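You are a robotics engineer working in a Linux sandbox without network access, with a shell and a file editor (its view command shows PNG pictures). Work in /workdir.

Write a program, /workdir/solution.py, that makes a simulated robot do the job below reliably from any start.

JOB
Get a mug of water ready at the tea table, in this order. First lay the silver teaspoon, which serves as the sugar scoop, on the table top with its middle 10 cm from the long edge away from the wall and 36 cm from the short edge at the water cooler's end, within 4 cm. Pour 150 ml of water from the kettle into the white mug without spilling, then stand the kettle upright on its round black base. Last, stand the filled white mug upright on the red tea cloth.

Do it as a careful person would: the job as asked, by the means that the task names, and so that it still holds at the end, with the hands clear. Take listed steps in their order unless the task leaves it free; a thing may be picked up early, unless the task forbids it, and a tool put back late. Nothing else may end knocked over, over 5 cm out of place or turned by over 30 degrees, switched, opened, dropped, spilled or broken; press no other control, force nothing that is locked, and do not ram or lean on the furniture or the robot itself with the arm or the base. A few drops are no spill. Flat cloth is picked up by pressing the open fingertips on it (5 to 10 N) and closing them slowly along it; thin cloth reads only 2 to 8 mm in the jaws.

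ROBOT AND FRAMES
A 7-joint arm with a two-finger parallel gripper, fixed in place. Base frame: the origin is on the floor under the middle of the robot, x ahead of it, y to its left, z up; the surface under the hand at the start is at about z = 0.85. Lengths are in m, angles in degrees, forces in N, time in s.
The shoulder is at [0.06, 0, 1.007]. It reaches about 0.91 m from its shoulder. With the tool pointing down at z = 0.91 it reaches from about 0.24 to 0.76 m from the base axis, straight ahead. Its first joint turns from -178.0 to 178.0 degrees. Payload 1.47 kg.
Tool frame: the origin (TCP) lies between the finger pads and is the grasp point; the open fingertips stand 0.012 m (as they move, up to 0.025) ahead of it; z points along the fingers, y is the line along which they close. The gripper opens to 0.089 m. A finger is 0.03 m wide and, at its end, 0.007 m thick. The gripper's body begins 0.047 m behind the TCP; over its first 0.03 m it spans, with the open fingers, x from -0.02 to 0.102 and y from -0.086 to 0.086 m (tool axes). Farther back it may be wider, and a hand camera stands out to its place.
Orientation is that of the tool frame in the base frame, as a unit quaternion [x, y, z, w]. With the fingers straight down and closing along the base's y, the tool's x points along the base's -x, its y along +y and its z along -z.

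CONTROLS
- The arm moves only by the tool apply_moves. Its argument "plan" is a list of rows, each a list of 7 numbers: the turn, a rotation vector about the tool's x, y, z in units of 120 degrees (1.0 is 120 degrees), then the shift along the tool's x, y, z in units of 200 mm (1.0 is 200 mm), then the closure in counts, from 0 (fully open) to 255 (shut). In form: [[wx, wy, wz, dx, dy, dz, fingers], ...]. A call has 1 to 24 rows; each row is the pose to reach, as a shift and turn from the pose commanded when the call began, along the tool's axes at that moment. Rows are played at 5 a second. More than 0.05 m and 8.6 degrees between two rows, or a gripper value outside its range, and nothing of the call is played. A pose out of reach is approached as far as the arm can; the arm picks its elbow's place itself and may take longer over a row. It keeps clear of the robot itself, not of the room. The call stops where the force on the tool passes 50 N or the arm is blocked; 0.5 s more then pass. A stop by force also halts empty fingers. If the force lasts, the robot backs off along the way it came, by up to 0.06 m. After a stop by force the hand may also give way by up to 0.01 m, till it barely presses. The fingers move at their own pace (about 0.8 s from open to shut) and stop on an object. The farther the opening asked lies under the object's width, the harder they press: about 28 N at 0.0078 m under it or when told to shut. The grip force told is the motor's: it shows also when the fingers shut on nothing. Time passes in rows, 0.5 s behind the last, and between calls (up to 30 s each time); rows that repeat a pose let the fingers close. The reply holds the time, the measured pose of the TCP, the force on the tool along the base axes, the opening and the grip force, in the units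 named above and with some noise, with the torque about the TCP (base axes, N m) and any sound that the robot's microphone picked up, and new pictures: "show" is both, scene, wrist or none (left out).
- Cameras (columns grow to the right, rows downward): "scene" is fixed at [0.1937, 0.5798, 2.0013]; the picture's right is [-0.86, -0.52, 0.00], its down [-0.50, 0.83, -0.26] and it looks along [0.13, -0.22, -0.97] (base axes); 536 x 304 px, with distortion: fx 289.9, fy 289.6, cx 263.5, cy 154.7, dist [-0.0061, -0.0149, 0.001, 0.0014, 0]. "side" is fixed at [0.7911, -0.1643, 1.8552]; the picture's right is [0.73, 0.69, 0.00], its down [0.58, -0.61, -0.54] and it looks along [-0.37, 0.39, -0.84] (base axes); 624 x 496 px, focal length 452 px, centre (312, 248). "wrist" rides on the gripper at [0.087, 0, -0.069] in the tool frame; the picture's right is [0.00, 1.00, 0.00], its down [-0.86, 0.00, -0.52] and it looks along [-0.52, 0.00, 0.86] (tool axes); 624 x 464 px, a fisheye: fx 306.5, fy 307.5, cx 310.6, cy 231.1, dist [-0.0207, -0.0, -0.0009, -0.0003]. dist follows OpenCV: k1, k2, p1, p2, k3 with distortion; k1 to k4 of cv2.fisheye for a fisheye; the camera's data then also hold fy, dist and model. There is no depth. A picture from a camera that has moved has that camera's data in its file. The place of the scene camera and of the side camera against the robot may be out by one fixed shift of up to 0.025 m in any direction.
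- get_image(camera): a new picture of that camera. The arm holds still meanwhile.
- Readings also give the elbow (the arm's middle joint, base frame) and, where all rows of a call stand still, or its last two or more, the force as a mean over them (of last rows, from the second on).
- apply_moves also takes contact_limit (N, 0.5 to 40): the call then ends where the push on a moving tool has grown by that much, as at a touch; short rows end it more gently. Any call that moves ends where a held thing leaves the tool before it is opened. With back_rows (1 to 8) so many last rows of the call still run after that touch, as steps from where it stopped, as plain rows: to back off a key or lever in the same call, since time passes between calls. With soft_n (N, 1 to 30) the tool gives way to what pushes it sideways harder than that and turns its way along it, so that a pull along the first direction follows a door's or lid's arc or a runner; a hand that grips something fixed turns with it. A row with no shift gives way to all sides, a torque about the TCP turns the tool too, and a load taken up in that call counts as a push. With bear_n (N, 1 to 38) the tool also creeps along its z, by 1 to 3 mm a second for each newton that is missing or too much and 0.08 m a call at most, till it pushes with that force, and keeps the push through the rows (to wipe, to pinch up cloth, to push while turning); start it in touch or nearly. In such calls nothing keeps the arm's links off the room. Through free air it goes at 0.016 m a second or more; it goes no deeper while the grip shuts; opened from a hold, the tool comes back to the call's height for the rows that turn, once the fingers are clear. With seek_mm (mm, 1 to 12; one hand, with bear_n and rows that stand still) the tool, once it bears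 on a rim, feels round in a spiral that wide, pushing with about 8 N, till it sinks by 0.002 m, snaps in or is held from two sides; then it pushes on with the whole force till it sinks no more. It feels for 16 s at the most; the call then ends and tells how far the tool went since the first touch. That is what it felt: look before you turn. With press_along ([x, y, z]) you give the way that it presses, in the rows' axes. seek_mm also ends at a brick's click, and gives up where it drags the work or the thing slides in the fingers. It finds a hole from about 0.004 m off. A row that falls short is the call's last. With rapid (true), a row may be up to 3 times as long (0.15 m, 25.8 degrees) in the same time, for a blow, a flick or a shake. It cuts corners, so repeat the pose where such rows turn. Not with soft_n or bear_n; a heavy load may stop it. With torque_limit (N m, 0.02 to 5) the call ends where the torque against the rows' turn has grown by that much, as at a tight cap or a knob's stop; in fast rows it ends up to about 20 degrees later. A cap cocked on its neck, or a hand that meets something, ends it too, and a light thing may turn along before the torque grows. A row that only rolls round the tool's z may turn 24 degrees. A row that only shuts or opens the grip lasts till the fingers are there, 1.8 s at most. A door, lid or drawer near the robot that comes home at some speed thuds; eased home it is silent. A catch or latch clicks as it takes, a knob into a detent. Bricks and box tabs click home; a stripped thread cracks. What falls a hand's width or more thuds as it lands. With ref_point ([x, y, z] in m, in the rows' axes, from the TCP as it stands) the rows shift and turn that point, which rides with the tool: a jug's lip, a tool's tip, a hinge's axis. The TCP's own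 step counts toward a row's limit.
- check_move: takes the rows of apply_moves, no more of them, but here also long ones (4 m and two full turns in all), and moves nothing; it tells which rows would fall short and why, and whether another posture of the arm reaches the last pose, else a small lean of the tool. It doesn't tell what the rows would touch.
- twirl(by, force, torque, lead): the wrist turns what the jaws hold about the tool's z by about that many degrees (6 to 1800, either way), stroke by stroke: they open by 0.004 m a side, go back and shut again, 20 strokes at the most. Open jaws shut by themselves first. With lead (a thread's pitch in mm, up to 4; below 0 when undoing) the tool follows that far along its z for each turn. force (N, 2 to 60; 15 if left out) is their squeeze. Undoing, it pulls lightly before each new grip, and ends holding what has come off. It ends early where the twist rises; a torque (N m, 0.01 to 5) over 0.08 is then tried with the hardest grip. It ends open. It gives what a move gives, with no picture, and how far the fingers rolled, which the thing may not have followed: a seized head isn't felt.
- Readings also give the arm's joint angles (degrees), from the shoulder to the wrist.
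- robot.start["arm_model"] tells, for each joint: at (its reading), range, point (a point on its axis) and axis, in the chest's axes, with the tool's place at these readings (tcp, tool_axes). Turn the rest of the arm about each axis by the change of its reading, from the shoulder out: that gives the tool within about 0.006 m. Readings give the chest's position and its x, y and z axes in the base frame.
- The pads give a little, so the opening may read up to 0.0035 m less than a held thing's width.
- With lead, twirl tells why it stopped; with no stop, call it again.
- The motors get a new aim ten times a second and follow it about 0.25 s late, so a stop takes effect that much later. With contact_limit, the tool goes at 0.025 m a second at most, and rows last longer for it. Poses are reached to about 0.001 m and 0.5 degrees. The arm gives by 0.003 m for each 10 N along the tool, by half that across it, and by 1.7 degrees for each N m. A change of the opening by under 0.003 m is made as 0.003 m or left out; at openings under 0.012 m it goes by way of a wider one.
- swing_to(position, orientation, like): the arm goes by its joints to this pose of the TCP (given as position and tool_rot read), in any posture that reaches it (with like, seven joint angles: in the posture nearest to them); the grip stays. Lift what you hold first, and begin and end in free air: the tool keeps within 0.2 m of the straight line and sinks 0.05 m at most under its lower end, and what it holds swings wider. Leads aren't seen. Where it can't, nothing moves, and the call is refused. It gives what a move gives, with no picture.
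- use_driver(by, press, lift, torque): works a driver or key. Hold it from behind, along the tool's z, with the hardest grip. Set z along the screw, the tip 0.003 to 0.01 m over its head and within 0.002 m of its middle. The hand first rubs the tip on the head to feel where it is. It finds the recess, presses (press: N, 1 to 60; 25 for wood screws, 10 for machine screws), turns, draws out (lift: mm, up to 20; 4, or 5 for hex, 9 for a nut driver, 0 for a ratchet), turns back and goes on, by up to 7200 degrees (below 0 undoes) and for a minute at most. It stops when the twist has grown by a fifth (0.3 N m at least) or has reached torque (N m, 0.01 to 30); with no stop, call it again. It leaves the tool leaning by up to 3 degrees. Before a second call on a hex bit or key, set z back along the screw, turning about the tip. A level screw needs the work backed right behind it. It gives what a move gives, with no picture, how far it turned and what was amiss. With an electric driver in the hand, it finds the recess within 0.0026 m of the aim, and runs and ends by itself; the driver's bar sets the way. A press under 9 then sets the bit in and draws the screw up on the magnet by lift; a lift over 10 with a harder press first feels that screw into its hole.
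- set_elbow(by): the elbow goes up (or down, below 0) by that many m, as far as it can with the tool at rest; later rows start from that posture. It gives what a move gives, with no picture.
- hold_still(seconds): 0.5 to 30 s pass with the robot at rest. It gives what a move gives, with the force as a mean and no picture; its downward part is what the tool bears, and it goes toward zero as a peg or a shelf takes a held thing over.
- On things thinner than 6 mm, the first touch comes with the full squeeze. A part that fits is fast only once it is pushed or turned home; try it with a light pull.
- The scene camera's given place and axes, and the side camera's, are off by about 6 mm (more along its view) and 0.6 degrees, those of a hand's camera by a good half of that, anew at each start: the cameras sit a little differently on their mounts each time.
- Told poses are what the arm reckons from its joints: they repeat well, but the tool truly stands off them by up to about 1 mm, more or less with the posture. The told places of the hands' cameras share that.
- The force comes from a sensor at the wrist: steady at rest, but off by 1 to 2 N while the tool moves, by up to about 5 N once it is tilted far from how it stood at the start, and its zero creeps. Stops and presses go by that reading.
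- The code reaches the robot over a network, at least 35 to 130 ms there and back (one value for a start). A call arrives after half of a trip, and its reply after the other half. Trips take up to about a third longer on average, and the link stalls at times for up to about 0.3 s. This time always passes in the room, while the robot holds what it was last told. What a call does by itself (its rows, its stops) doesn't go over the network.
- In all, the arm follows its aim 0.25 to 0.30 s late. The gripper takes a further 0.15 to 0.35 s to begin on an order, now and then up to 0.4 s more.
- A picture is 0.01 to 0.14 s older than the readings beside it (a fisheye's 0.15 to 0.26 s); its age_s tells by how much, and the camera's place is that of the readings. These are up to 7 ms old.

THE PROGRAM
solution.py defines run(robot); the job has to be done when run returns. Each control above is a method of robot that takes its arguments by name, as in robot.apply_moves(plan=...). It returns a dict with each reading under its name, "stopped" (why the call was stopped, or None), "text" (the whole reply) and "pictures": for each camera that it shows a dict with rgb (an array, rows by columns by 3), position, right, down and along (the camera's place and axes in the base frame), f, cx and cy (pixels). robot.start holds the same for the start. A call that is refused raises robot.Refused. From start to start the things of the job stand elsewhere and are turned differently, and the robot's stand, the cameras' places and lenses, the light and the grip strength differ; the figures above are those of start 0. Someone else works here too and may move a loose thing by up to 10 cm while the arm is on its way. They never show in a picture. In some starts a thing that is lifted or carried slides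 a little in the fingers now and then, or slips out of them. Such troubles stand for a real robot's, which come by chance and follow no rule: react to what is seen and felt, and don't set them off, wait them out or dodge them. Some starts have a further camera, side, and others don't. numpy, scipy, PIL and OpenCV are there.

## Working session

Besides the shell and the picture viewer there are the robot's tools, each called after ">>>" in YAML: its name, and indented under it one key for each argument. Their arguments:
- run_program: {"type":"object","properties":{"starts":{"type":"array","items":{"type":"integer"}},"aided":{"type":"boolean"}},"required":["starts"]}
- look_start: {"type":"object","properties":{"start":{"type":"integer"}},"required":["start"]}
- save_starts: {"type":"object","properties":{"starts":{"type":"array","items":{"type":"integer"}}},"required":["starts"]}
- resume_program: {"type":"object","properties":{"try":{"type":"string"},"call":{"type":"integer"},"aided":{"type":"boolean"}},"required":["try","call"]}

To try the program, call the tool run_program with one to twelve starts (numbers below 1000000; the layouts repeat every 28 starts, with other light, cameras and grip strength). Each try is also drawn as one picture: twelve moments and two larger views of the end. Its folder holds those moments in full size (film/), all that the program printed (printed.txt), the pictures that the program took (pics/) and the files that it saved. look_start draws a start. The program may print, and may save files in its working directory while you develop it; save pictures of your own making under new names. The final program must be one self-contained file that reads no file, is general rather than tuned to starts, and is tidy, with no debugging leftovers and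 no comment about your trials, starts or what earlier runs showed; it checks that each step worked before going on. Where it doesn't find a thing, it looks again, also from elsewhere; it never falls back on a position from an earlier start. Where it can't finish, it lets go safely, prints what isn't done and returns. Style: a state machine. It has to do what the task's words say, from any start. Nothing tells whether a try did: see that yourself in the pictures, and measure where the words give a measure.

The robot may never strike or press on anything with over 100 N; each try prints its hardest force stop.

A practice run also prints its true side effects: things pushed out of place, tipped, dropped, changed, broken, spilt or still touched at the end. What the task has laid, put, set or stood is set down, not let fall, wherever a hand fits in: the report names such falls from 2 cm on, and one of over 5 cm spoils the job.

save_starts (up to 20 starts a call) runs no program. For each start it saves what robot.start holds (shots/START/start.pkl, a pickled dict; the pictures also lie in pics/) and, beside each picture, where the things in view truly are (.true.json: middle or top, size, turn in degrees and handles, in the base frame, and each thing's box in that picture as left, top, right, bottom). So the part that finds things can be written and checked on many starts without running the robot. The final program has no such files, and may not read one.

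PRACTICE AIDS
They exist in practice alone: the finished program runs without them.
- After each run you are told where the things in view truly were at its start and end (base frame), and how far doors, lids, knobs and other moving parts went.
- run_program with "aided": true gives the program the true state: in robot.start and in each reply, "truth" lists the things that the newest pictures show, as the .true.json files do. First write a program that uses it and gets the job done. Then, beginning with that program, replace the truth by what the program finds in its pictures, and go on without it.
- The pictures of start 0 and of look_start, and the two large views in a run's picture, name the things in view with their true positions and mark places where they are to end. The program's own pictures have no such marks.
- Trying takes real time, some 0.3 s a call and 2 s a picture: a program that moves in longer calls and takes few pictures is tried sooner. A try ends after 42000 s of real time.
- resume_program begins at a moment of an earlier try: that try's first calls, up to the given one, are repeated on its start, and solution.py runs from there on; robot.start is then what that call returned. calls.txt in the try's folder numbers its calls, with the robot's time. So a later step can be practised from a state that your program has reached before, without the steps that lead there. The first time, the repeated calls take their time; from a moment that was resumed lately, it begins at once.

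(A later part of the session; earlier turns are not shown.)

```bash
cd /workdir; cat src/c_plan.py
```

```text
# ---------------------------------------------------------------------------------------------
# Reach and clearance
# ---------------------------------------------------------------------------------------------

class Kinematics:
    """The arm as a chain of turning joints, worked out for many postures at once."""

    def __init__(self, start):
        model, chest = start["arm_model"], np.array(start["chest position"])
        self.home = np.radians(model["at"])
        self.range = np.radians(model["range"])
        self.range[3, 0] = 25 * DEG
        self.points = np.array(model["point"]) + chest
        self.axes = unit(model["axis"])
        self.cross = np.cross(np.eye(3)[None], self.axes[:, None])
        self.tool = Pose(np.array(model["tcp"]) + chest, np.array(model["tool_axes"]).T)
        self.shoulder = self.points[0]

    def forward(self, q):
        """The tool's places and orientations, and the joints' points and axes."""
        R, p = np.tile(np.eye(3), (len(q), 1, 1)), np.zeros((len(q), 3))
        points, directions = [], []
        for j, angle in enumerate((q - self.home).T[:, :, None, None]):
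            points.append(p + R @ self.points[j])
            directions.append(R @ self.axes[j])
            k = self.cross[j]
            R = R @ (np.eye(3) + np.sin(angle) * k + (1 - np.cos(angle)) * (k @ k))
            p = points[-1] - R @ self.points[j]
        return p + R @ self.tool.p, R @ self.tool.R, np.stack(points, 1), np.stack(directions, 1)

    def tool_at(self, posture):
        return Pose(*(part[0] for part in self.forward(posture[None])[:2]))

    def solve(self, q, places, turns, rounds, lift=0.0):
        """Postures near q for these tool poses, and how far they miss.

        Like the robot, it moves the joints as little as it can. With lift, the elbow rises.
        """
        for _ in range(rounds):
            p, R, points, directions = self.forward(q)
            error = np.hstack([places - p, 0.3 * turn_of(turns @ R.transpose(0, 2, 1))])
            J_t = np.concatenate([np.cross(directions, p[:, None] - points), 0.3 * directions], 2)
            J = J_t.transpose(0, 2, 1)
            inverse = J_t @ np.linalg.inv(J @ J_t + 2e-4 * np.eye(6))
            ease = (-lift * q * [0, 0, 1, 0, 0, 0, 0])[..., None]
            step = (inverse @ (error[..., None] - J @ ease) + ease)[..., 0]
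            q = q + step / np.maximum(1, np.abs(step).max(1, keepdims=True) / 0.4)
            if not lift:
                q = np.clip(q, *self.range.T)
        return q, np.linalg.norm(error, axis=1)

    def postures(self, poses):
        """Elbow-up postures for these tool poses."""
        places, turns = np.array([a.p for a in poses]), np.array([a.R for a in poses])
        wrists = places - 0.2 * turns[:, :, 2] - self.shoulder
        q = np.tile(np.radians([0, -5, 0, 105, 0, 70, 0]), (len(poses), 1))
        q[:, 0] = np.arctan2(wrists[:, 1], wrists[:, 0])
        left = Rotation.from_matrix(self.forward(q)[1].transpose(0, 2, 1) @ turns).as_quat()
        q[:, 6] = wrap(2 * np.arctan2(left[:, 2], left[:, 3]))
        q = self.solve(q, places, turns, 24, lift=0.2)[0]
        q[:, 6] = wrap(q[:, 6])
        return q

    def slack(self, q):
        """How far each posture is from a joint's limit and from the stretched arm."""
        return np.minimum(q - self.range[:, 0], self.range[:, 1] - q).min(1)


def hand_balls(opening):
    """The hand with its camera and the wrist as balls (x, y, z, radius) in the tool's frame."""
    half, tip = opening / 2, fingertip(opening)
    balls = [(*CAMERA_AT, 0.024), (0.068, 0, -0.10, 0.012), (0.048, 0, -0.125, 0.014)]
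    balls += [(0, 0, z, 0.045) for z in (-0.17, -0.21, -0.25)]
    for side in (-1, 1):
        balls += [(x, side * (half + 0.005), tip - back, 0.007)
                  for x in (-0.009, 0.009) for back in (0.007, 0.022, 0.037)]
        balls += [(0, side * (half + 0.022), tip - 0.055, 0.018),
                  (0, side * (0.6 * half + 0.036), -0.062, 0.016)]
        balls += [(0, side * y, z, r) for y, z, r in
                  ((0.026, -0.07, 0.025), (0.022, -0.10, 0.032), (0.014, -0.13, 0.038))]
    return np.array(balls)


def balls_of(points, radius):
    return np.column_stack([points, np.full(len(points), radius)])


def placed(pose, balls):
    return np.column_stack([pose @ balls[:, :3], balls[:, 3]])


KETTLE_HANDLE = balls_of([(x, 0, z) for x, z in (
    (0.07, 0.178), (0.09, 0.177), (0.11, 0.17), (0.119, 0.15), (0.12, 0.13), (0.121, 0.11),
    (0.122, 0.09), (0.123, 0.07), (0.12, 0.05), (0.10, 0.045))], 0.014)
KETTLE_FITTINGS = np.array([
    (-0.072, 0, 0.188, 0.011), (-0.06, 0, 0.172, 0.012), (-0.016, 0, 0.214, 0.014),
    (0.044, -0.076, 0.022, 0.009), (0.055, -0.095, 0.025, 0.016)])
KETTLE_SHELL = np.vstack([KETTLE_HANDLE, KETTLE_FITTINGS] + [
    balls_of(ring(r, z, count), 0) for r, z, count in
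    ((0.04, 0, 6), (KETTLE_R, 0, 20), (0.076, 0.05, 14), (0.071, 0.10, 14), (0.065, 0.15, 14),
     (0.06, 0.204, 12))])
MUG_HANDLE = np.array([(0.052, 0, 0.076, 0.01), (0.066, 0, 0.056, 0.013), (0.052, 0, 0.034, 0.01)])
MUG_SHELL = np.vstack([MUG_HANDLE] + [balls_of(ring(MUG_R, z, 14), 0) for z in (0, 0.05, MUG_H)])
SPOON_SHELL = np.array([(x, 0, 0.008, 0.006) for x in np.arange(-0.066, 0.02, 0.014)]
                       + [(0.038, 0, 0.008, 0.014), (0.056, 0, 0.01, 0.014)])
NO_LOAD = np.zeros((0, 4))
FOREARM, ELBOW_R = np.array([(0, 0.066), (0.07, 0.07), (0.15, 0.058), (0.25, 0.055)]), 0.08


class Obstacles:
    """The room and the things in it, less those named in without."""

    def __init__(self, world, without=()):
        self.to_table = world.table.inverse()
        self.wall = WALL_Y
        if world.base is not None:
            self.wall = max(WALL_Y, (self.to_table @ world.base.p)[1] + BASE_R)
        self.cones, balls = [], [NO_LOAD]
        shapes = {"kettle": (KETTLE_R + 0.002, LID_R + 0.002, 0.206, KETTLE_FITTINGS),
                  "mug": (MUG_R, MUG_R, MUG_H, MUG_HANDLE),
                  "base": (BASE_R, BASE_R, BASE_H, NO_LOAD)}
        for name, (foot, head, height, extras) in shapes.items():
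            pose = getattr(world, name)
            if pose is not None and name not in without:
                self.cones.append((pose.p, foot, head, height))
                balls.append(placed(pose, extras))
        for pose, is_mug in world.others:
            radius, height = (MUG_R, MUG_H) if is_mug else (JAR_R, JAR_H)
            self.cones.append((pose.p, radius, radius, height))
            balls.append(placed(pose, MUG_HANDLE if is_mug else NO_LOAD))
        if world.kettle is not None and "kettle" not in without:
            balls.append(placed(world.kettle, KETTLE_HANDLE))
        if world.spoon is not None and "spoon" not in without:
            balls.append(placed(world.spoon, SPOON_SHELL))
        self.balls = np.vstack(balls)

    def clearance(self, centres, radii):
        """The least gap between balls (..., n, 3) and the obstacles.

        The table top counts for big balls only, since fingertips and loads are meant to reach it.
        """
        x, y, z = np.moveaxis(self.to_table @ centres, -1, 0)
        gap = np.min([self.wall - y, corner_gap(BOARD_Y - y, BOARD_Z - z),
                      corner_gap(x - COOLER_X, COOLER_Y - y),
                      corner_gap(z, -TABLE_HALF[1] - y) + (radii < 0.017)], 0)
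        for foot_at, foot, head, height in self.cones:
            dx, dy, dz = np.moveaxis(centres - foot_at, -1, 0)
            radius = foot + (head - foot) * np.clip(dz / height, 0, 1)
            gap = np.minimum(gap, corner_gap(np.hypot(dx, dy) - radius, dz - height))
        square = (centres ** 2).sum(-1)
        for ball in self.balls:
            away = np.sqrt(np.abs(square - 2 * centres @ ball[:3] + ball[:3] @ ball[:3]))
            gap = np.minimum(gap, away - ball[3])
        return (gap - radii).min(-1)


def corner_gap(a, b):
    """The signed distance to the region where both a and b are below zero."""
    return np.where((a > 0) & (b > 0), np.hypot(a, b), np.maximum(a, b))


# ---------------------------------------------------------------------------------------------
# Choosing moves
# ---------------------------------------------------------------------------------------------

LOW_CARRY, HIGH_CARRY = 0.06, 0.13
LIP_BEHIND, LIP_ABOVE = 0.020, 0.019
STEEPEST_POUR = 92 * DEG
KETTLE_SAG = 8 * DEG
LEAST_ROOM, AMPLE_ROOM = 0.008, 0.03
PLAIN_POSTURE = np.radians([0, -15, 0, 88, 0, 103, 0])

# How each thing is handled: the fingers' opening beside it and their widths on it, the length of
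# the straight approach, its balls, and the choices of height, bow and offset when it is carried.
Handling = namedtuple("Handling", "opening widths approach shell heights bows offsets")
HANDLING = {
    "spoon": Handling(0.028, (0.003, 0.016), 0.09, SPOON_SHELL, (0.02, 0.125), (0,),
                      np.vstack([0 * UP, ring(0.011, 0, 5), ring(0.022, 0, 8)])),
    "kettle": Handling(0.046, (0.016, 0.040), 0.075, KETTLE_SHELL, (LOW_CARRY, HIGH_CARRY),
                       (0, 0.05, -0.05), [0 * UP]),
    "mug": Handling(FULL_OPENING, (0.068, 0.084), 0.10, MUG_SHELL, (0.022,), (0, 0.06, -0.06),
                    np.vstack([0 * UP, ring(0.025, 0, 4)]))}

Choice = namedtuple("Choice", "merit room posture plan")
NO_CHOICE = Choice(-np.inf, -np.inf, None, None)


def best_of(rooms, costs, postures, plans, sequel=None):
    """The plan with most room, less its cost. Ample room earns no more, and tight room is fined.

    sequel(plan, posture) gives the choice for the step after. The worse of the two steps counts.
    """
    costs = np.broadcast_to(costs, len(plans))
    merits = np.minimum(rooms, AMPLE_ROOM) - 0.1 * (rooms < LEAST_ROOM) - costs
    best = NO_CHOICE
    for i in [i for i in np.argsort(-merits, kind="stable") if rooms[i] > 0][:6]:
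        merit, room = merits[i], rooms[i]
        if sequel and merit > best.merit:
            after = sequel(plans[i], postures[i])
            merit, room = min(merit, after.merit - costs[i]), min(room, after.room)
        if merit > best.merit:
            best = Choice(merit, room, postures[i], plans[i])
    return best


def loop_grip(side, slope):
    """The tool in the kettle's frame when it takes the handle's bar from one side."""
    R = axes([0, -side * np.cos(slope), -np.sin(slope)], UP)
    return Pose([0.119, 0, 0.138], turn([0, -3 * DEG, 0]) @ R)


def down_grip(at, lean, way):
    """A grip from above, closing along y, leaning toward x, with the camera at x times way."""
    return Pose(at, axes([-np.sin(lean), 0, -np.cos(lean)], [way, 0, 0]))


def sagged(grip):
    """What a loop grip becomes once the kettle hangs in it."""
    return Pose(grip.p, turn([0, KETTLE_SAG, 0]) @ grip.R)


LOOP_GRIPS = [loop_grip(side, slope * DEG) for slope in (7, 14, 25) for side in (1, -1)]
PINCH_GRIPS = [down_grip([0.104, 0, 0.188], lean * DEG, way)
               for lean, way in ((15, -1), (3, -1), (0, 1), (-20, 1), (-41, 1))]


class Pouring(namedtuple("Pouring", "mug yaw carry")):
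    """A way to pour: with the kettle's handle toward yaw and its foot at first carry high."""

    def pose(self, tilt):
        """The kettle at this tilt, with its lip as low over the mug as its foot allows."""
        R = turn(UP * self.yaw) @ turn([0, -tilt, 0])
        foot = np.interp(tilt, [20 * DEG, 65 * DEG], [self.carry, 0.03])
        height = max(MUG_H + LIP_ABOVE, LIP[2] * np.cos(tilt) + foot)
        behind = np.interp(tilt, [0, 40 * DEG], [0.075, LIP_BEHIND])
        return Pose(self.mug.p + behind * heading(self.yaw) + height * UP - R @ LIP, R)

    def path(self, first, last, steps=10):
        return [self.pose(tilt) for tilt in np.linspace(first, last, steps + 1)]


def carrying(start, end, spin, height, bow):
    """An upright thing's way at this height from above start to above end, bowed sideways."""
    first, last = start.at_height(TABLE_Z + height), end.at_height(TABLE_Z + height)
    aside = np.cross(UP, unit(last.p - first.p))
    return [first] + [a.shifted(bow * np.sin(np.pi * (i + 1) / 14) * aside)
                      for i, a in enumerate(between(first, last, 14, spin))]


class Planner:
    def __init__(self, kinematics, world):
        self.kin, self.world = kinematics, world

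    def room_in(self, q, balls, obstacles):
        """The room that these postures leave round the forearm and the tool's balls.

        The robot keeps clear of its own column and mast, so a place near them is only a tight one.
        """
        p, R, joints, directions = self.kin.forward(q)
        hand = p[:, None] + balls[:, :3] @ R.transpose(0, 2, 1)
        along = directions[:, 4] * np.sign(np.sum(directions[:, 4] * (joints[:, 3] - joints[:, 5]),
                                                  1, keepdims=True))
        centres = np.hstack([hand, joints[:, 5:6] + FOREARM[:, :1] * along[:, None], joints[:, 3:4]])
        radii = np.r_[balls[:, 3], FOREARM[:, 1], ELBOW_R]
        own = np.minimum(np.linalg.norm((hand - self.kin.shoulder)[..., :2], axis=-1).min(1) - 0.14,
                         (np.linalg.norm(centres[..., :2] - MAST_AT, axis=-1) - radii).min(1) - 0.012)
        return np.minimum(obstacles.clearance(centres, radii), np.maximum(own, (own + 0.024) / 4))

    def rate(self, paths, opening, obstacles, posture=None, load=NO_LOAD):
        """For tool paths of equal length: the room that each leaves, and its last posture.

        A path that comes near the end of the arm's reach counts as leaving little room.
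        """
        places = np.array([[a.p for a in path] for path in paths])
        turns = np.array([[a.R for a in path] for path in paths])
        q = (self.kin.postures([path[0] for path in paths]) if posture is None
             else np.broadcast_to(posture, (len(paths), 7)))
        balls, rooms = np.vstack([hand_balls(opening), load]), np.full(len(paths), np.inf)
        for p, R in zip(places.swapaxes(0, 1), turns.swapaxes(0, 1)):
            q, miss = self.kin.solve(q, p, R, 5)
            rooms = np.min([rooms, self.room_in(q, balls, obstacles),
                            np.where(miss < 0.003, 0.009 + 0.03 * self.kin.slack(q), -1)], 0)
        return rooms, q

    def roomier(self, pose, posture, opening, without=(), load=NO_LOAD):
        """A tool pose near this one that has more room. None if there is no need or no gain."""
        poses = [pose.shifted(by) for by in (0 * UP, 0.04 * UP, *ring(0.03, 0.015, 8))]
        rooms, _ = self.rate([[a] for a in poses], opening, Obstacles(self.world, without), posture, load)
        return poses[np.argmax(rooms)] if rooms[0] < min(LEAST_ROOM, rooms.max()) else None

    def way_to(self, start, posture, goal, opening):
        """A free path of the empty hand to goal: straight if that leaves room, else over the top.

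        A path that leaves the arm twisted has as little merit as a tight one.
        """
        inward = unit((self.kin.shoulder - (start.p + goal.p) / 2) * [1, 1, 0])
        paths, costs = [], []
        for level, pull, extra in itertools.product((0, 0.22, 0.30, 0.38), (0, 0.1), (0, 1)):
            spin = twist(start, goal)
            spin -= extra * np.copysign(2 * np.pi, spin)
            ends = [a.at_height(max(a.p[2], TABLE_Z + level)) for a in (start, goal)]
            across = [a.shifted(pull * inward * np.sin(np.pi * (i + 1) / 20))
                      for i, a in enumerate(between(*ends, 20, spin))]
            paths.append(between(start, ends[0], 4) + across + between(ends[1], goal, 4))
            costs.append(0.01 * level + 0.02 * pull + 0.001 * abs(spin))
        rooms, q = self.rate(paths, opening, Obstacles(self.world), posture)
        twisted = np.abs(q - self.kin.postures([goal])).max(1) > 75 * DEG
        return best_of(rooms, costs + 0.1 * twisted, q, paths)

    def untangling(self, start, posture, goal, opening):
        """A path up into free air, from where the arm can swing to a plain posture, fit for goal.

        The plan is (the path, that posture).
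        """
        inward = unit((self.kin.shoulder - self.world.table.p) * [1, 1, 0])
        plain = PLAIN_POSTURE.copy()
        plain[[0, 6]] = np.arctan2(-inward[1], -inward[0]), self.kin.postures([goal])[0, 6]
        paths, costs, obstacles = [], [], Obstacles(self.world)
        to_middle = (self.world.table.p - start.p) * [1, 1, 0]
        spins = np.radians([(0, 0), (0, 45), (0, -45), (45, 45), (-45, -45)])
        for level, pull, part, (early, spin) in itertools.product(
                (0.28, 0.36, 0.44), (0, 0.08, 0.16), (0, 0.4, 0.8), spins):
            top = Pose(start.p, turn(UP * early) @ start.R).at_height(TABLE_Z + level)
            end = Pose(top.p + pull * inward + part * to_middle, turn(UP * spin) @ start.R)
            paths.append(between(start, top, 7) + between(top, end, 8))
            costs.append(0.005 * (part + abs(spin)))
        rooms, q = self.rate(paths, opening, obstacles, posture)
        swings = np.array([self.room_in(np.linspace(end, plain, 24), hand_balls(opening),
                                        obstacles).min() for end in q])
        return best_of(np.minimum(rooms, swings - 0.02), costs - 0.1 * np.minimum(swings, 0.1), q,
                       [(path, plain) for path in paths])

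    def view(self, target, distances, slopes, azimuth):
        """A tool pose from which the hand camera looks at target. Earlier choices are preferred."""
        poses, costs, ahead = [], [], heading(azimuth)
        for (i, distance), (j, slope) in itertools.product(enumerate(distances), enumerate(slopes)):
            pitch = slope - CAMERA_TILT
            R = axes(ahead * np.cos(pitch) - UP * np.sin(pitch), ahead + UP)
            along = ahead * np.cos(slope) - UP * np.sin(slope)
            poses.append(Pose(target - distance * along - R @ CAMERA_AT, R))
            costs.append(0.004 * (i + j))
        rooms, q = self.rate([[a] for a in poses], FULL_OPENING, Obstacles(self.world))
        return best_of(rooms - 0.02, costs, q, poses).plan

    def reach(self, name, grips, obstacles, world):
        """For each grip: the room on the way in to a thing, and the posture there."""
        how, thing = HANDLING[name], getattr(world, name)
        return self.rate([[(thing @ grip).backed(part * how.approach) for part in (1, 0.5, 0)]
                          for grip in grips], how.opening, obstacles)

    def haul(self, name, start, grip, posture, spot, world=None):
        """How to carry a thing to this spot and leave it there. The plan is its way.

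        What could slip out of the fingers is kept over the table.
        """
        world, how = world or self.world, HANDLING[name]
        plans, costs = [], []
        for offset, spin, height, bow in itertools.product(
                how.offsets, np.arange(-210, 211, 15) * DEG, how.heights, how.bows):
            if TABLE_Z + height > spot[2] and (name == "kettle" or TABLE_Z + height > start.p[2] - 0.03):
                place = Pose(spot + offset, turn(UP * (start.yaw + spin)))
                plans.append(carrying(start, place, spin, height, bow) + [place])
                costs.append(0.6 * np.linalg.norm(offset) + 0.004 * abs(spin) + 0.05 * height
                             + 0.04 * abs(bow))
        obstacles = Obstacles(world, (name, "base") if np.allclose(spot, world.seat) else (name,))
        rooms, q = self.rate([[a @ grip for a in way] for way in plans], how.opening, obstacles,
                             posture, placed(grip.inverse(), how.shell))
        leave, _ = self.rate([[(way[-1] @ grip).backed(how.approach)] for way in plans],
                             how.opening, obstacles, q)
        if name != "kettle":
            rooms = np.minimum(rooms, world.inside_edge([[a.p for a in way[1:]] for way in plans]).min(1) - 0.02)
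        return best_of(np.minimum(rooms, leave), costs, q, plans)

    def spots_near(self, place):
        """Spots on the table, well inside its edges, the nearest to this place first."""
        spots = place.at_height(TABLE_Z).p + grid(0.3, 0.3, 0.05) @ self.world.table.R.T
        spots = sorted(spots, key=lambda spot: np.linalg.norm(spot - place.p))
        return (spot for spot in spots if self.world.inside_edge(spot) > 0.06)

    def grip_to_haul(self, name, grips, obstacles, spot, world):
        """The best of these grips to take a thing to the spot. The earlier ones are preferred."""
        rooms, q = self.reach(name, grips, obstacles, world)
        return best_of(rooms, 0.002 * np.arange(len(grips)), q, grips, lambda grip, posture: self.haul(
            name, getattr(world, name), grip, posture, spot, world))

    def spoon_grip(self, world=None):
        """How to take the spoon by its middle, with the fingertips as low as it lies."""
        world = world or self.world
        grips = [down_grip(UP * (0.0005 + 0.015 * abs(np.sin(lean))), lean, way).backed(fingertip(0))
                 for lean in np.array([0, 14, -14]) * DEG for way in (-1, 1)]
        obstacles = Obstacles(world, ("spoon", "mug") if world.spoon_on_mug else ("spoon",))
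        return self.grip_to_haul("spoon", grips, obstacles, world.spoon_goal, world)

    def mug_grip(self):
        """How to take the mug from above, round its body, clear of its handle."""
        world = self.world
        grips = [Pose(R=turn(UP * (a + b) * DEG)) @ down_grip(UP * (MUG_H - 0.022), 0, -1)
                 for a in (0, 20, -20, 40, -40) for b in (180, 0)]
        return self.grip_to_haul("mug", grips, Obstacles(world, ("mug",)), world.cloth.p, world)

    def pour(self, kettle, grip, posture, world=None):
        """From which side to pour, and still reach the base. The plan is (a Pouring, the way there)."""
        world = world or self.world
        plans, paths, costs = [], [], []
        for spin, height in itertools.product(np.arange(-195, 196, 15) * DEG,
                                              (LOW_CARRY, HIGH_CARRY)):
            pouring = Pouring(world.mug, kettle.yaw + spin, height)
            way = carrying(kettle, pouring.pose(0), spin, height, 0)
            tilting = pouring.path(0, STEEPEST_POUR)
            plans.append((pouring, way))
            paths.append([a @ grip for a in way + tilting + tilting[-3::-2]])
            costs.append(0.003 * abs(spin) + 0.05 * height)
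        rooms, q = self.rate(paths, 0.024, Obstacles(world, ("kettle", "mug")), posture,
                             placed(grip.inverse(), KETTLE_SHELL))
        shells = np.array([[a @ KETTLE_SHELL[:, :3] for a in way] for _, way in plans])
        past_mug = Obstacles(world, ("kettle",)).clearance(shells, KETTLE_SHELL[:, 3]).min(1)
        costs = costs + 0.016 * np.maximum(np.abs(q - posture)[:, :3].sum(1) - 150 * DEG, 0)
        return best_of(np.minimum(rooms, past_mug), costs, q, plans, lambda plan, end: self.haul(
            "kettle", plan[1][-1], grip, end, world.seat, world))

    def kettle_grip(self, to_pour, world=None):
        """How to take the kettle so that it can pour and reach its base. Level grips are preferred."""
        world = world or self.world

        def sequel(grip, posture):
            if to_pour:
                return self.pour(world.kettle, sagged(grip), posture, world)
            return self.haul("kettle", world.kettle, sagged(grip), posture, world.seat, world)

        rooms, q = self.reach("kettle", LOOP_GRIPS, Obstacles(world, ("kettle",)), world)
        return best_of(rooms, [0.05 * grip.R[2, 2] ** 2 for grip in LOOP_GRIPS], q, LOOP_GRIPS, sequel)

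    def kettle_places(self):
        """Free places for the kettle near where it stands, the nearest first, with their turns."""
        world, start = self.world, self.world.kettle
        things, steps = Obstacles(world, ("kettle",)), np.arange(-0.18, 0.181, 0.03)
        moves = sorted(itertools.product(steps, steps, np.arange(-180, 181, 30) * DEG),
                       key=lambda move: np.hypot(*move[:2]) + 0.04 * abs(move[2]))
        for dx, dy, spin in moves[1:]:
            end = Pose(start.p + world.table.R @ [dx, dy, 0], turn(UP * (start.yaw + spin)))
            shell = end @ KETTLE_SHELL[:, :3]
            crowds = np.linalg.norm(shell - world.spoon_goal, axis=1).min() < 0.085
            if (world.inside_edge(end.p) > KETTLE_R + 0.02
                    and things.clearance(shell, KETTLE_SHELL[:, 3]) > 0.025
                    and (world.spoon_laid or not crowds)):
                yield end.at_height(TABLE_Z), spin

    def kettle_move(self, end, spin, lifted):
        """How to get the kettle to end: lifted in a loop grip, or slid in a pinch from above.

        The plan is (the grip, the kettle's way).
        """
        start, how = self.world.kettle, HANDLING["kettle"]
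        things, halfway = Obstacles(self.world, ("kettle",)), Pose(end.p, start.R)
        if lifted:
            ways = [carrying(start, end, spin, height, 0) + [end] for height in how.heights]
        else:
            ways = [between(start, end, 12, spin),
                    between(start, halfway, 4) + between(halfway, end, 8, spin)]
        gaps = [things.clearance(np.array([a @ how.shell[:, :3] for a in way]), how.shell[:, 3]).min()
                for way in ([start], *ways)]
        ways = [way for way, gap in zip(ways, gaps[1:]) if gap > min(0.01, gaps[0] - 0.001)]
        plans = list(itertools.product(LOOP_GRIPS if lifted else PINCH_GRIPS, ways))
        if not plans:
            return NO_CHOICE
        rooms, q = self.rate([[(start @ grip).backed(how.approach)] + [a @ grip for a in [start] + way]
                              + [(end @ grip).backed(how.approach)] for grip, way in plans],
                             how.opening, things)
        return best_of(rooms + (0 if lifted else 0.006), 0.001 * np.arange(len(plans)), q, plans)

    def kettle_shift(self):
        """How to shift the kettle to where the job can be done. It is slid only if it must be."""
        world, best, tried = self.world, NO_CHOICE, []
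        lifted = self.reach("kettle", LOOP_GRIPS, Obstacles(world, ("kettle",)), world)[0].max() > LEAST_ROOM
        for end, spin in self.kettle_places():
            if any(apart(end, a) < 0.05 and abs(wrap(end.yaw - a.yaw)) < 0.1 for a in tried):
                continue
            move = self.kettle_move(end, spin, lifted)
            if move.room < LEAST_ROOM:
                continue
            tried.append(end)
            after, room = copy.copy(world), move.room
            after.kettle = end
            if not world.spoon_laid:
                room = min(room, self.spoon_grip(after).room)
                after.spoon = Pose(world.spoon_goal, world.spoon.R)
            if room > best.room:
                room = min(room, self.kettle_grip(True, after).room)
            if room > max(best.room, 0):
                best = move._replace(room=room)
            if best.room > min(0.016, move.room - 0.001) or len(tried) > 15:
                break
        return best
```

```bash
cd /workdir; cat src/b_a_views.py src/b_b_shapes.py src/b_c_find.py
```

```text
# ---------------------------------------------------------------------------------------------
# Pictures, and the two ways of reading them: probing for colours and fitting outlines
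# ---------------------------------------------------------------------------------------------

def ramp(value, low, high):
    return np.clip((value - low) / (high - low), 0, 1)


def blur(image, sigma):
    return cv2.GaussianBlur(image, (0, 0), sigma)


def read(image, pixels):
    """The image's values at these pixels, interpolated."""
    return map_coordinates(image, [pixels[..., 1], pixels[..., 0]], order=1, mode="nearest")


def read_colours(rgb, pixels):
    return np.column_stack([read(rgb[..., channel], pixels) for channel in range(3)])


class View:
    """A picture with its camera."""

    def __init__(self, picture):
        u, _, v = np.linalg.svd(np.column_stack([picture[k] for k in ("right", "down", "along")]))
        self.pose = Pose(picture["position"], u @ v)
        self.focal = np.array([picture["f"], picture.get("fy", picture["f"])])
        self.centre = np.array([picture["cx"], picture["cy"]])
        self.fisheye = picture.get("model") == "fisheye"
        self.dist = picture.get("dist", np.zeros(5))
        self.rgb = blur(np.asarray(picture["rgb"], np.float32), 0.6)
        self.usable = np.zeros(self.rgb.shape[:2], np.uint8)
        self.usable[3:-3, 3:-3] = 1
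        if self.fisheye:
            rows, columns = np.indices(self.usable.shape)
            self.usable[np.hypot(columns - self.centre[0], rows - self.centre[1]) > 312] = 0
        self.balance(np.percentile(self.rgb.mean(2), 80))

    def balance(self, table_colour):
        """Works out the cues, from colours scaled so that the table top reads as 1."""
        tone = self.rgb / np.float32(table_colour)
        red, green, blue = np.moveaxis(tone, 2, 0)
        grey, top = tone.mean(2), tone.max(2) + 0.1
        brush = cv2.getStructuringElement(cv2.MORPH_ELLIPSE, (9, 9))
        streaks = sum(cv2.morphologyEx(grey, kind, brush)
                      for kind in (cv2.MORPH_TOPHAT, cv2.MORPH_BLACKHAT))
        self.cues = {
            "grey": grey,
            "dark": ramp(top, 0.65, 0.45),
            "red": ramp((red - np.maximum(green, blue)) / top, 0.36, 0.5),
            "tan": ramp(np.minimum(green - blue, red - green) / top, 0.08, 0.16) * ramp(top, 0.85, 1.05),
            "vivid": ramp((np.maximum(green, blue) - red) / top, 0.25, 0.42),
            "white": ramp((blue - green) / top, 0.01, 0.05) * ramp(grey, 0.25, 0.45),
            "thin": ramp(blur(streaks, 1.2), 0.04, 0.22)}

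    def remounted(self, correction):
        view = copy.copy(self)
        view.pose = self.pose @ correction
        return view

    def project(self, points):
        x, y, z = np.moveaxis((points - self.pose.p) @ self.pose.R, -1, 0)
        k = self.dist
        if self.fisheye:
            r = np.hypot(x, y) + 1e-9
            angle = np.arctan2(r, z)
            scale = angle * np.polyval([k[3], k[2], k[1], k[0], 1], np.minimum(angle, 1.4) ** 2) / r
            flat = [x * scale, y * scale]
        else:
            x, y = x / np.maximum(z, 1e-3), y / np.maximum(z, 1e-3)
            r2 = np.minimum(x * x + y * y, 2)
            scale = np.polyval([k[4], k[1], k[0], 1], r2)
            flat = [x * scale + 2 * k[2] * x * y + k[3] * (r2 + 2 * x * x),
                    y * scale + 2 * k[3] * x * y + k[2] * (r2 + 2 * y * y)]
        return np.stack(flat, -1) * self.focal + self.centre

    def sees(self, pixels):
        limits = np.array(self.usable.shape[::-1]) - 1
        column, row = np.moveaxis(np.clip(pixels + 0.5, 0, limits).astype(int), -1, 0)
        return self.usable[row, column] > 0

    def contrast(self, inside, outside):
        """How much brighter each outside point is than its inside one, and whether both are seen."""
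        a, b = self.project(inside), self.project(outside)
        ratio = (read(self.cues["grey"], b) + 0.1) / (read(self.cues["grey"], a) + 0.1)
        return np.log(ratio), self.sees(a) & self.sees(b)

    def without(self, *bodies):
        """This view, less what these convex bodies cover. Each is given as points."""
        view = copy.copy(self)
        view.usable = self.usable.copy()
        for points in bodies:
            hull = cv2.convexHull(np.clip(self.project(points), -5000, 5000).astype(np.int32))
            cv2.fillConvexPoly(view.usable, hull, 0)
        return view

    def within(self, body):
        view = copy.copy(self)
        view.usable = self.usable - self.without(body).usable
        return view

    def edges(self, pose, outline, reach):
        """Looks for the picture's edges within reach pixels of a thing's outline.

        Gives the outline's points in view, the normals there, the edges' places along these
        normals and how clear each edge is.
        """
        points, tangents, outward, signs = outline(pose.inverse() @ self.pose.p)
        pixels, ahead, out = (self.project(pose @ (points + 1e-4 * d))
                              for d in (0, tangents, outward))
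        normals = unit((ahead - pixels) @ [[0, 1], [-1, 0]])
        normals *= np.sign(np.sum(normals * (out - pixels), 1))[:, None]
        seen = self.sees(pixels + 2 * normals) & self.sees(pixels - 2 * normals)
        points, pixels, normals, signs = points[seen], pixels[seen], normals[seen], signs[seen]
        offsets = np.arange(-reach - 1.5, reach + 1.6, 0.5)
        profiles = read(self.cues["grey"], pixels[:, None] + offsets[:, None] * normals[:, None])
        rise = (profiles[:, 4:] - profiles[:, :-4]) / (profiles[:, 4:] + profiles[:, :-4] + 0.4)
        rise, offsets = np.where(signs[:, None], signs[:, None] * rise, np.abs(rise)), offsets[2:-2]
        peaks = (rise[:, 1:-1] >= rise[:, :-2]) & (rise[:, 1:-1] > rise[:, 2:])
        appeal = peaks * np.sqrt(np.maximum(rise[:, 1:-1], 0)) / (1 + (offsets[1:-1] / reach) ** 2)
        best, each = appeal.argmax(1) + 1, np.arange(len(points))
        before, peak, after = (rise[each, best + i] for i in (-1, 0, 1))
        fine = np.clip(0.25 * (after - before) / np.maximum(2 * peak - before - after, 1e-6), -1, 1)
        clarity = ramp(peak, 0.008, 0.04) * peaks.any(1)
        return points, normals, np.sum(pixels * normals, 1) + offsets[best] + fine, clarity


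Guess = namedtuple("Guess", "views outline pose spread pivot least_points", defaults=(None, 20))
Sighting = namedtuple("Sighting", "pose share support", defaults=(0,))
FIXED, CHANCE_SHARE = np.zeros(6), 0.35


def nudge(x):
    return Pose(x[:3], turn(x[3:]))


def fit_together(guesses, reaches, camera_spread=FIXED):
    """Moves things, and the camera on its mount, till their outlines lie on the pictures' edges.

    A spread tells how far something may be off: three shifts and three turns, about its pivot
    or else its origin. Gives a sighting for each thing, and the camera's correction. A sighting
    tells the share of the outline that is borne out, and by how many points that beats chance.
    """
    spreads = np.array([guess.spread for guess in guesses] + [camera_spread], float)
    free = spreads > 0

    def poses(x):
        steps = np.zeros_like(spreads)
        steps[free] = x * spreads[free]
        pivots = [guess.pivot or Pose() for guess in guesses]
        return [guess.pose @ pivot @ nudge(step) @ pivot.inverse()
                for guess, pivot, step in zip(guesses, pivots, steps)], nudge(steps[-1])

    def misses(x):
        things, camera = poses(x)
        return np.concatenate([
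            np.sum(view.remounted(camera).project(things[i] @ points) * normals, 1) - places
            for i, view, (points, normals, places, _) in found])

    x = np.zeros(free.sum())
    for reach in reaches:
        things, camera = poses(x)
        found = [(i, view, view.remounted(camera).edges(things[i], guess.outline, reach))
                 for i, guess in enumerate(guesses) for view in guess.views]
        clarity = np.concatenate([edges[3] for _, _, edges in found])
        for _ in range(3):
            miss = misses(x)
            slopes = np.array([(misses(x + 0.01 * step) - miss) / 0.01 for step in np.eye(len(x))])
            weighted = slopes * clarity / (1 + (3 * miss / reach) ** 2) ** 2
            x = x - np.linalg.solve(weighted @ slopes.T + 4 * np.eye(len(x)), weighted @ miss + 4 * x)
    owner = np.concatenate([np.full(len(edges[3]), i) for i, _, edges in found])
    borne_out = (np.abs(misses(x)) < 1.5) & (clarity > 0.2)
    things, camera = poses(x)
    hits, counts = (np.bincount(owner, weights, len(guesses)) for weights in (borne_out, None))
    return [Sighting(pose, hit / max(count, guess.least_points), hit - CHANCE_SHARE * count)
            for guess, pose, hit, count in zip(guesses, things, hits, counts)], camera


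def fit(guess, reaches):
    return fit_together([guess], reaches)[0][0]


def best_fit(views, outline, poses, spread, reaches, **options):
    """The sighting that is borne out best, of those that begin at these poses."""
    sightings = [fit(Guess(views, outline, pose, spread, **options), reaches) for pose in poses]
    return max(sightings, key=lambda sighting: sighting.support)


def probe(views, cue, points, least=0.4):
    """The cue's mean over each set of points (sets, points, 3), for each view that shows it."""
    means = []
    for view in views:
        pixels = view.project(points)
        seen = view.sees(pixels)
        mean = np.sum(read(view.cues[cue], pixels) * seen, -1) / np.maximum(seen.sum(-1), 1)
        means.append(np.ma.masked_where(seen.mean(-1) < least, mean))
    return np.ma.array(means)


def spread_over(places, yaws, points):
    """The points of a thing for each of its places and yaws."""
    return places[:, None] + points @ turn(np.outer(yaws, UP)).transpose(0, 2, 1)


# ---------------------------------------------------------------------------------------------
# Outlines. Each gives, for an eye in the thing's frame, the points that the eye sees on it, the
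# outline's way there, the way outward, and whether outside is brighter (1), darker (-1) or either.
# ---------------------------------------------------------------------------------------------

def joined(*parts):
    return tuple(np.concatenate(column) for column in zip(*parts))


def kept(part, keep):
    return tuple(column[keep] for column in part)


def line(start, end, outward, sign, count):
    return (np.linspace(start, end, count), np.tile(unit(np.subtract(end, start)), (count, 1)),
            np.tile(outward, (count, 1)), np.full(count, sign))


def circle(radius, z, sign, count):
    outward = ring(1, 0, count)
    return radius * outward + z * UP, np.cross(UP, outward), outward, np.full(count, sign)


def fingers_outline(eye):
    lines = (((-0.014, 0.0444, -0.022), (-0.014, 0.0444, 0.006), (-1, -1, 0), 12),
             ((-0.010, 0.0444, 0.0096), (0.010, 0.0444, 0.0096), (0, -1, 1), 12),
             ((0.016, 0.0475, 0.0088), (0.016, 0.0505, 0.0088), (1, 0, 1), 6),
             ((0.016, 0.0512, 0.007), (0.016, 0.0512, -0.003), (0, 1, 0), 8),
             ((0.009, 0.0675, -0.0394), (0.009, 0.0745, -0.0467), (0, 1, 1), 8))
    return joined(*(line(*(np.array(a[:3]) * [1, side, 1]), 1, a[3])
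                    for a in lines for side in (-1, 1)))


def table_outline(eye):
    corners = np.array([[-1, -1, 0], [1, -1, 0], [1, 1, 0], [-1, 1, 0]]) * [*TABLE_HALF, 0]
    sides = zip(corners, np.roll(corners, -1, 0), (40, 24, 20, 24))
    return joined(*(line(a + 0.03 * (b - a), b - 0.03 * (b - a), unit(a + b), -1, count)
                    for a, b, count in sides))


def base_outline(eye):
    rim, foot = circle(BASE_R, BASE_H, 1, 48), circle(BASE_R - 0.002, 0.001, 1, 48)
    return joined(kept(rim, np.sum(rim[2] * (eye - rim[0]), 1) < 0),
                  kept(foot, np.sum(foot[2] * (eye - foot[0]), 1) > 0))


def mug_outline(eye):
    return joined(circle(MUG_INNER_R, MUG_H, 1, 32), circle(MUG_R, MUG_H, -1, 32))


def spoon_outline(eye):
    rim, _, outward, signs = circle(1, 0, 0, 32)
    bowl = (rim * [0.0215, 0.014, 0] + SPOON_BOWL + 0.013 * UP,
            unit(np.cross(UP, outward) * [0.0215, 0.014, 0]), outward, signs)
    return joined(bowl, *(line((-0.064, side * 0.0045, 0.006), (0.02, side * 0.002, 0.01),
                               (0, side, 0), 0, 10) for side in (-1, 1)))


def handle_line(count):
    """Points along the middle of the kettle's handle, and its way there."""
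    lengths = np.r_[0, np.cumsum(np.linalg.norm(np.diff(HANDLE_KNOTS, axis=0), axis=1))]
    curve, at = PchipInterpolator(lengths, HANDLE_KNOTS), np.linspace(0, lengths[-1], count)
    return curve(at), unit(curve(at, 1))


def flanks(eye):
    """The two lines where the kettle's cone turns away from the eye."""
    radius = lambda z: CONE_R - CONE_TAPER * z
    aside = np.arccos(np.clip(radius(eye[2]) / np.hypot(*eye[:2]), -1, 1))
    return [line(*(radius(z) * outward + z * UP for z in (0.045, 0.18)), outward, 0, 14)
            for outward in heading(np.arctan2(eye[1], eye[0]) + np.array([aside, -aside]))]


def behind_kettle(points, eye, handle):
    """Which points are hidden from the eye by the kettle's body, or by its handle's points."""
    rays, to_handle = unit(eye - points), handle[:, None] - points
    sight = points[:, None] + np.linspace(0.015, 0.2, 16)[:, None] * rays[:, None]
    radius = np.interp(sight[..., 2], [0, LID_H, LID_H + 0.008, LID_H + 0.014],
                       [KETTLE_R, LID_R - 0.002, 0.05, 0], right=0)
    along = np.sum(to_handle * rays, 2)
    crossed = (along > 0.01) & (np.sum(to_handle ** 2, 2) - along ** 2 < (0.9 * HANDLE_R) ** 2)
    return crossed.any(0) | np.any(np.hypot(sight[..., 0], sight[..., 1]) < radius, 1)


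def kettle_outline(eye):
    middle, way = handle_line(36)
    across, signs = unit(np.cross(way, middle - eye)), np.ones(len(middle))
    handle = [(middle + side * HANDLE_R * across, way, side * across, signs) for side in (-1, 1)]
    _, way, outward, signs = (column[..., ::-1] for column in circle(1, 0, 1, 24))
    collar = (COLLAR_AT + COLLAR_R * outward, way, np.tile([-1, 0, 0], (24, 1)), signs)
    lid = circle(LID_R, LID_H, 1, 60)
    spout = [line((-0.073, side * 0.006, 0.198), (-0.05, side * 0.026, 0.198), (-1, side, 0), 1, 10)
             for side in (-1, 1)]
    parts = joined(*handle, kept(collar, outward @ unit(eye - COLLAR_AT) > 0.4), *flanks(eye), *spout,
                   kept(lid, np.abs(lid[2][:, 0] - 0.1) < 0.85), circle(KETTLE_R, FOOT_H, -1, 32))
    return kept(parts, ~behind_kettle(parts[0], eye, middle))


# ---------------------------------------------------------------------------------------------
# Finding things: a coarse search by colour, then a fit of the outline at the likeliest places
# ---------------------------------------------------------------------------------------------

SLIDE = np.array([0.015, 0.015, 0, 0, 0, 0])
SLIDE_AND_TURN = SLIDE + [0, 0, 0, 0, 0, 10 * DEG]
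IN_HAND = np.array([0.002, 0.004, 0.003, 6 * DEG, 1 * DEG, 6 * DEG])
ALL_YAWS = np.arange(0, 360, 5) * DEG


def grid(half_x, half_y, step):
    xs, ys = (step * np.arange(-(half // step), half // step + 1) for half in (half_x, half_y))
    return np.array(list(itertools.product(xs, ys, [0])))


def disc(radius, z):
    return np.vstack([ring(radius, z, 12), ring(radius / 2, z, 6), z * UP])


def drum(radius, top_radius, height):
    return np.vstack([ring(radius, 0, 20), ring(top_radius, height, 20)])


def block(x0, x1, half_y, z0, z1):
    return np.array(list(itertools.product((x0, x1), (-half_y, half_y), (z0, z1))))


MUG_BODIES = [drum(MUG_R + 0.003, MUG_R + 0.003, MUG_H), block(0.03, 0.082, 0.011, 0.02, 0.09)]
KETTLE_BODIES = [drum(KETTLE_R + 0.003, LID_R + 0.005, LID_H + 0.01),
                 block(0.105, 0.137, 0.015, 0.035, 0.185), block(0.05, 0.12, 0.015, 0.165, 0.195)]
BASE_BODIES = [drum(BASE_R + 0.004, BASE_R + 0.004, BASE_H)]
JAR_BODIES = [drum(JAR_R + 0.008, JAR_R + 0.008, JAR_H)]


def peaks(scores, places, count, gap):
    """The indices of the highest scores whose places lie at least gap apart."""
    scores, found = np.ma.filled(scores, -1.0).copy(), []
    for _ in range(count):
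        found.append(int(np.argmax(scores)))
        scores[np.linalg.norm(places - places[found[-1]], axis=1) < gap] = -2
    return found


def average(views, cue, points):
    return probe(views, cue, points[None]).mean(0).filled(0)[0]


def likely_places(views, cue, places, points, around, count):
    """The places where the cue is strongest on a thing's points, as against those round it."""
    on, off = (probe(views, cue, places[:, None] + part) for part in (points, around))
    return places[peaks(on.mean(0) - off.mean(0) + 0.5 * on.min(0), places, count, 0.05)]


def likely_turns(views, cue, place, points, count):
    scores = probe(views, cue, spread_over(place[None], ALL_YAWS, points)).mean(0)
    return [Pose(place, turn(UP * ALL_YAWS[i])) for i in peaks(scores, heading(ALL_YAWS), count, 0.4)]


def find_table(views):
    """The table: a rectangle ahead of the robot that is brighter than what lies round it."""
    edge, _, outward, _ = (column[::2] for column in table_outline(None))
    poses, scores = [], []
    for yaw in np.arange(-120, 31, 3) * DEG:
        places = Pose.upright(0, 0, yaw) @ (grid(0.25, 0.15, 0.025) + [0, 0.58, 0])
        inside, outside = (spread_over(places, [yaw], edge + d * outward) for d in (-0.025, 0.025))
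        score = 0
        for view in views:
            contrast, seen = view.contrast(inside, outside)
            score += np.mean(seen * ramp(-contrast, 0.05, 0.25), 1)
        poses.append(Pose(places[np.argmax(score)], turn(UP * yaw)))
        scores.append(score.max())
    return best_fit(views, table_outline, [poses[np.argmax(scores)]], 2 * SLIDE_AND_TURN,
                    (20, 12, 8, 4, 3))


def find_kettle(views, places, seats):
    """The kettle, by its dark lid and handle. It stands at one of the places or of the seats."""
    spots = likely_places(views, "dark", places, disc(LID_R - 0.006, LID_H),
                          ring(LID_R + 0.015, LID_H, 12), 3)
    poses = [pose for spot in [*spots, *seats]
             for pose in likely_turns(views, "dark", spot, handle_line(24)[0], 3)]
    spread = SLIDE_AND_TURN + [0, 0, 0.006, 0, 0, 0]
    rough = best_fit(views, kettle_outline, poses, spread, (12, 6, 3)).pose
    return best_fit(views, kettle_outline, [Pose(rough.p, turn(UP * yaw)) for yaw in ALL_YAWS],
                    spread / 2, (6, 3, 2))


def find_held_kettle(view, tool, taken, slant):
    """The kettle in the hand, slid and swung from the grip taken, with its bar at this slant."""
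    steps = 1.4 * IN_HAND * np.random.default_rng(0).standard_normal((6000, 6))
    grips = turn(steps[:, 3:]) @ taken.R
    grips = grips @ turn(np.outer(np.arcsin(grips[:, :, 1] @ BAR) - slant, UP))
    poses = [tool @ Pose(p, R).inverse() for p, R in zip(taken.p + steps[:, :3], grips)]
    eye = np.mean([pose.inverse() @ view.pose.p for pose in poses[:100]], 0)
    points, _, outward, signs = kettle_outline(eye)
    inside, outside = (np.array([pose @ (points + d * outward) for pose in poses])
                       for d in (-0.002, 0.002))
    contrast, seen = view.contrast(inside, outside)
    scores = np.sum(seen * (ramp(np.where(signs, signs * contrast, np.abs(contrast)), 0.05, 0.4) - 0.25), 1)
    return best_fit([view], kettle_outline, [poses[i] for i in np.argsort(-scores)[:24]], IN_HAND,
                    (12, 6, 3, 2), pivot=Pose(taken.p), least_points=60)


def find_base(views, places):
    spots = likely_places(views, "dark", places, disc(BASE_R - 0.006, BASE_SEAT),
                          ring(BASE_R + 0.015, 0, 12), 2)
    return best_fit(views, base_outline, map(Pose, spots), SLIDE, (10, 5, 2))


def find_mugs(views, places):
    """What may be mugs, by their rims: a list of (its sighting, whether it is white)."""
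    rim, inside = ring(MUG_R - 0.002, MUG_H, 16), ring(MUG_R - 0.016, MUG_H, 8)
    wall = np.vstack([ring(MUG_R - 0.006, z, 10) for z in (0.01, 0.04)])
    handle = np.array([(0.055, 0, 0.082), (0.066, 0, 0.075), (0.072, 0, 0.06), (0.066, 0, 0.04)])
    mugs = []
    for spot in likely_places(views, "thin", places, rim, inside, 6):
        pose, share, _ = best_fit(views, mug_outline, [Pose(spot)], SLIDE, (6, 3, 2))
        white = average(views, "vivid", pose @ wall) < 0.25
        (pose,) = likely_turns(views, "white" if white else "vivid", pose.p, handle, 1)
        mugs.append((Sighting(pose, share), white))
    return mugs


def find_jar(views, places):
    """The sugar jar, by its wooden lid."""
    lid = disc(JAR_R - 0.008, JAR_H)
    (spot,) = likely_places(views, "tan", places, lid, ring(JAR_R + 0.008, JAR_H, 16), 1)
    return Sighting(Pose(spot), average(views, "tan", spot + lid))


def find_cloth(views, table):
    """The middle of the red patch on the table, and how much of a cloth it makes."""
    cells = grid(*TABLE_HALF, 0.005)
    red = probe(views, "red", (table @ cells)[:, None]).max(0).filled(0) > 0.5
    if red.sum() < 3:
        return Sighting(table, 0.0)
    (x, y), _, _ = cv2.minAreaRect(np.float32(cells[red, :2]))
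    return Sighting(table @ Pose([x, y, 0]), red.sum() * 0.005 ** 2 / CLOTH_AREA)


def fit_spoon(views, places, pivot):
    """The spoon, by its glints. The point pivot of its own frame is at one of the places."""
    stem = np.linspace([-0.066, 0, 0.006], [0.02, 0, 0.01], 10)
    bowl = SPOON_BOWL + ring(1, 0.012, 8) * [0.015, 0.009, 1]
    turns = np.repeat(turn(np.outer(np.arange(0, 360, 4) * DEG, UP)), len(places), 0)
    middles = np.tile(places, (len(turns) // len(places), 1)) - turns @ pivot
    scores = sum(probe(views, "thin", middles[:, None] + part @ turns.transpose(0, 2, 1)).mean(0)
                 for part in (stem, bowl))
    likeliest = peaks(scores, np.hstack([middles, 0.05 * turns[:, 0]]), 4, 0.008)
    pose, share, _ = best_fit(views, spoon_outline, [Pose(middles[i], turns[i]) for i in likeliest],
                              SLIDE_AND_TURN / 2, (4, 3, 2), least_points=70)
    glint = min(average(views, "thin", pose @ part) for part in (stem, bowl))
    return Sighting(pose, share * ramp(glint, 0.1, 0.3))


def find_spoon(views, places, table, mug, laid_at):
    """The spoon, across the mug's rim or on the table. Most likely it is where it was laid."""
    sightings = [fit_spoon(views, mug @ grid(0.02, 0.02, 0.004) + (MUG_H - SPOON_SAG) * UP, 0 * UP)]
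    top = table @ grid(*(TABLE_HALF - 0.014), 0.021)
    views = [view.within(top).without(*(mug @ body for body in MUG_BODIES)) for view in views]
    if laid_at:
        sightings.append(fit_spoon(views, laid_at.p + grid(0.016, 0.016, 0.004), 0 * UP))
        if sightings[-1].share > 0.7:
            return sightings[-1]
    for spot in likely_places(views, "thin", places, disc(0.012, 0.012), ring(0.035, 0, 12), 3):
        sightings.append(fit_spoon(views, spot + grid(0.012, 0.012, 0.004), SPOON_BOWL))
    return max(sightings, key=lambda sighting: sighting.share)
```

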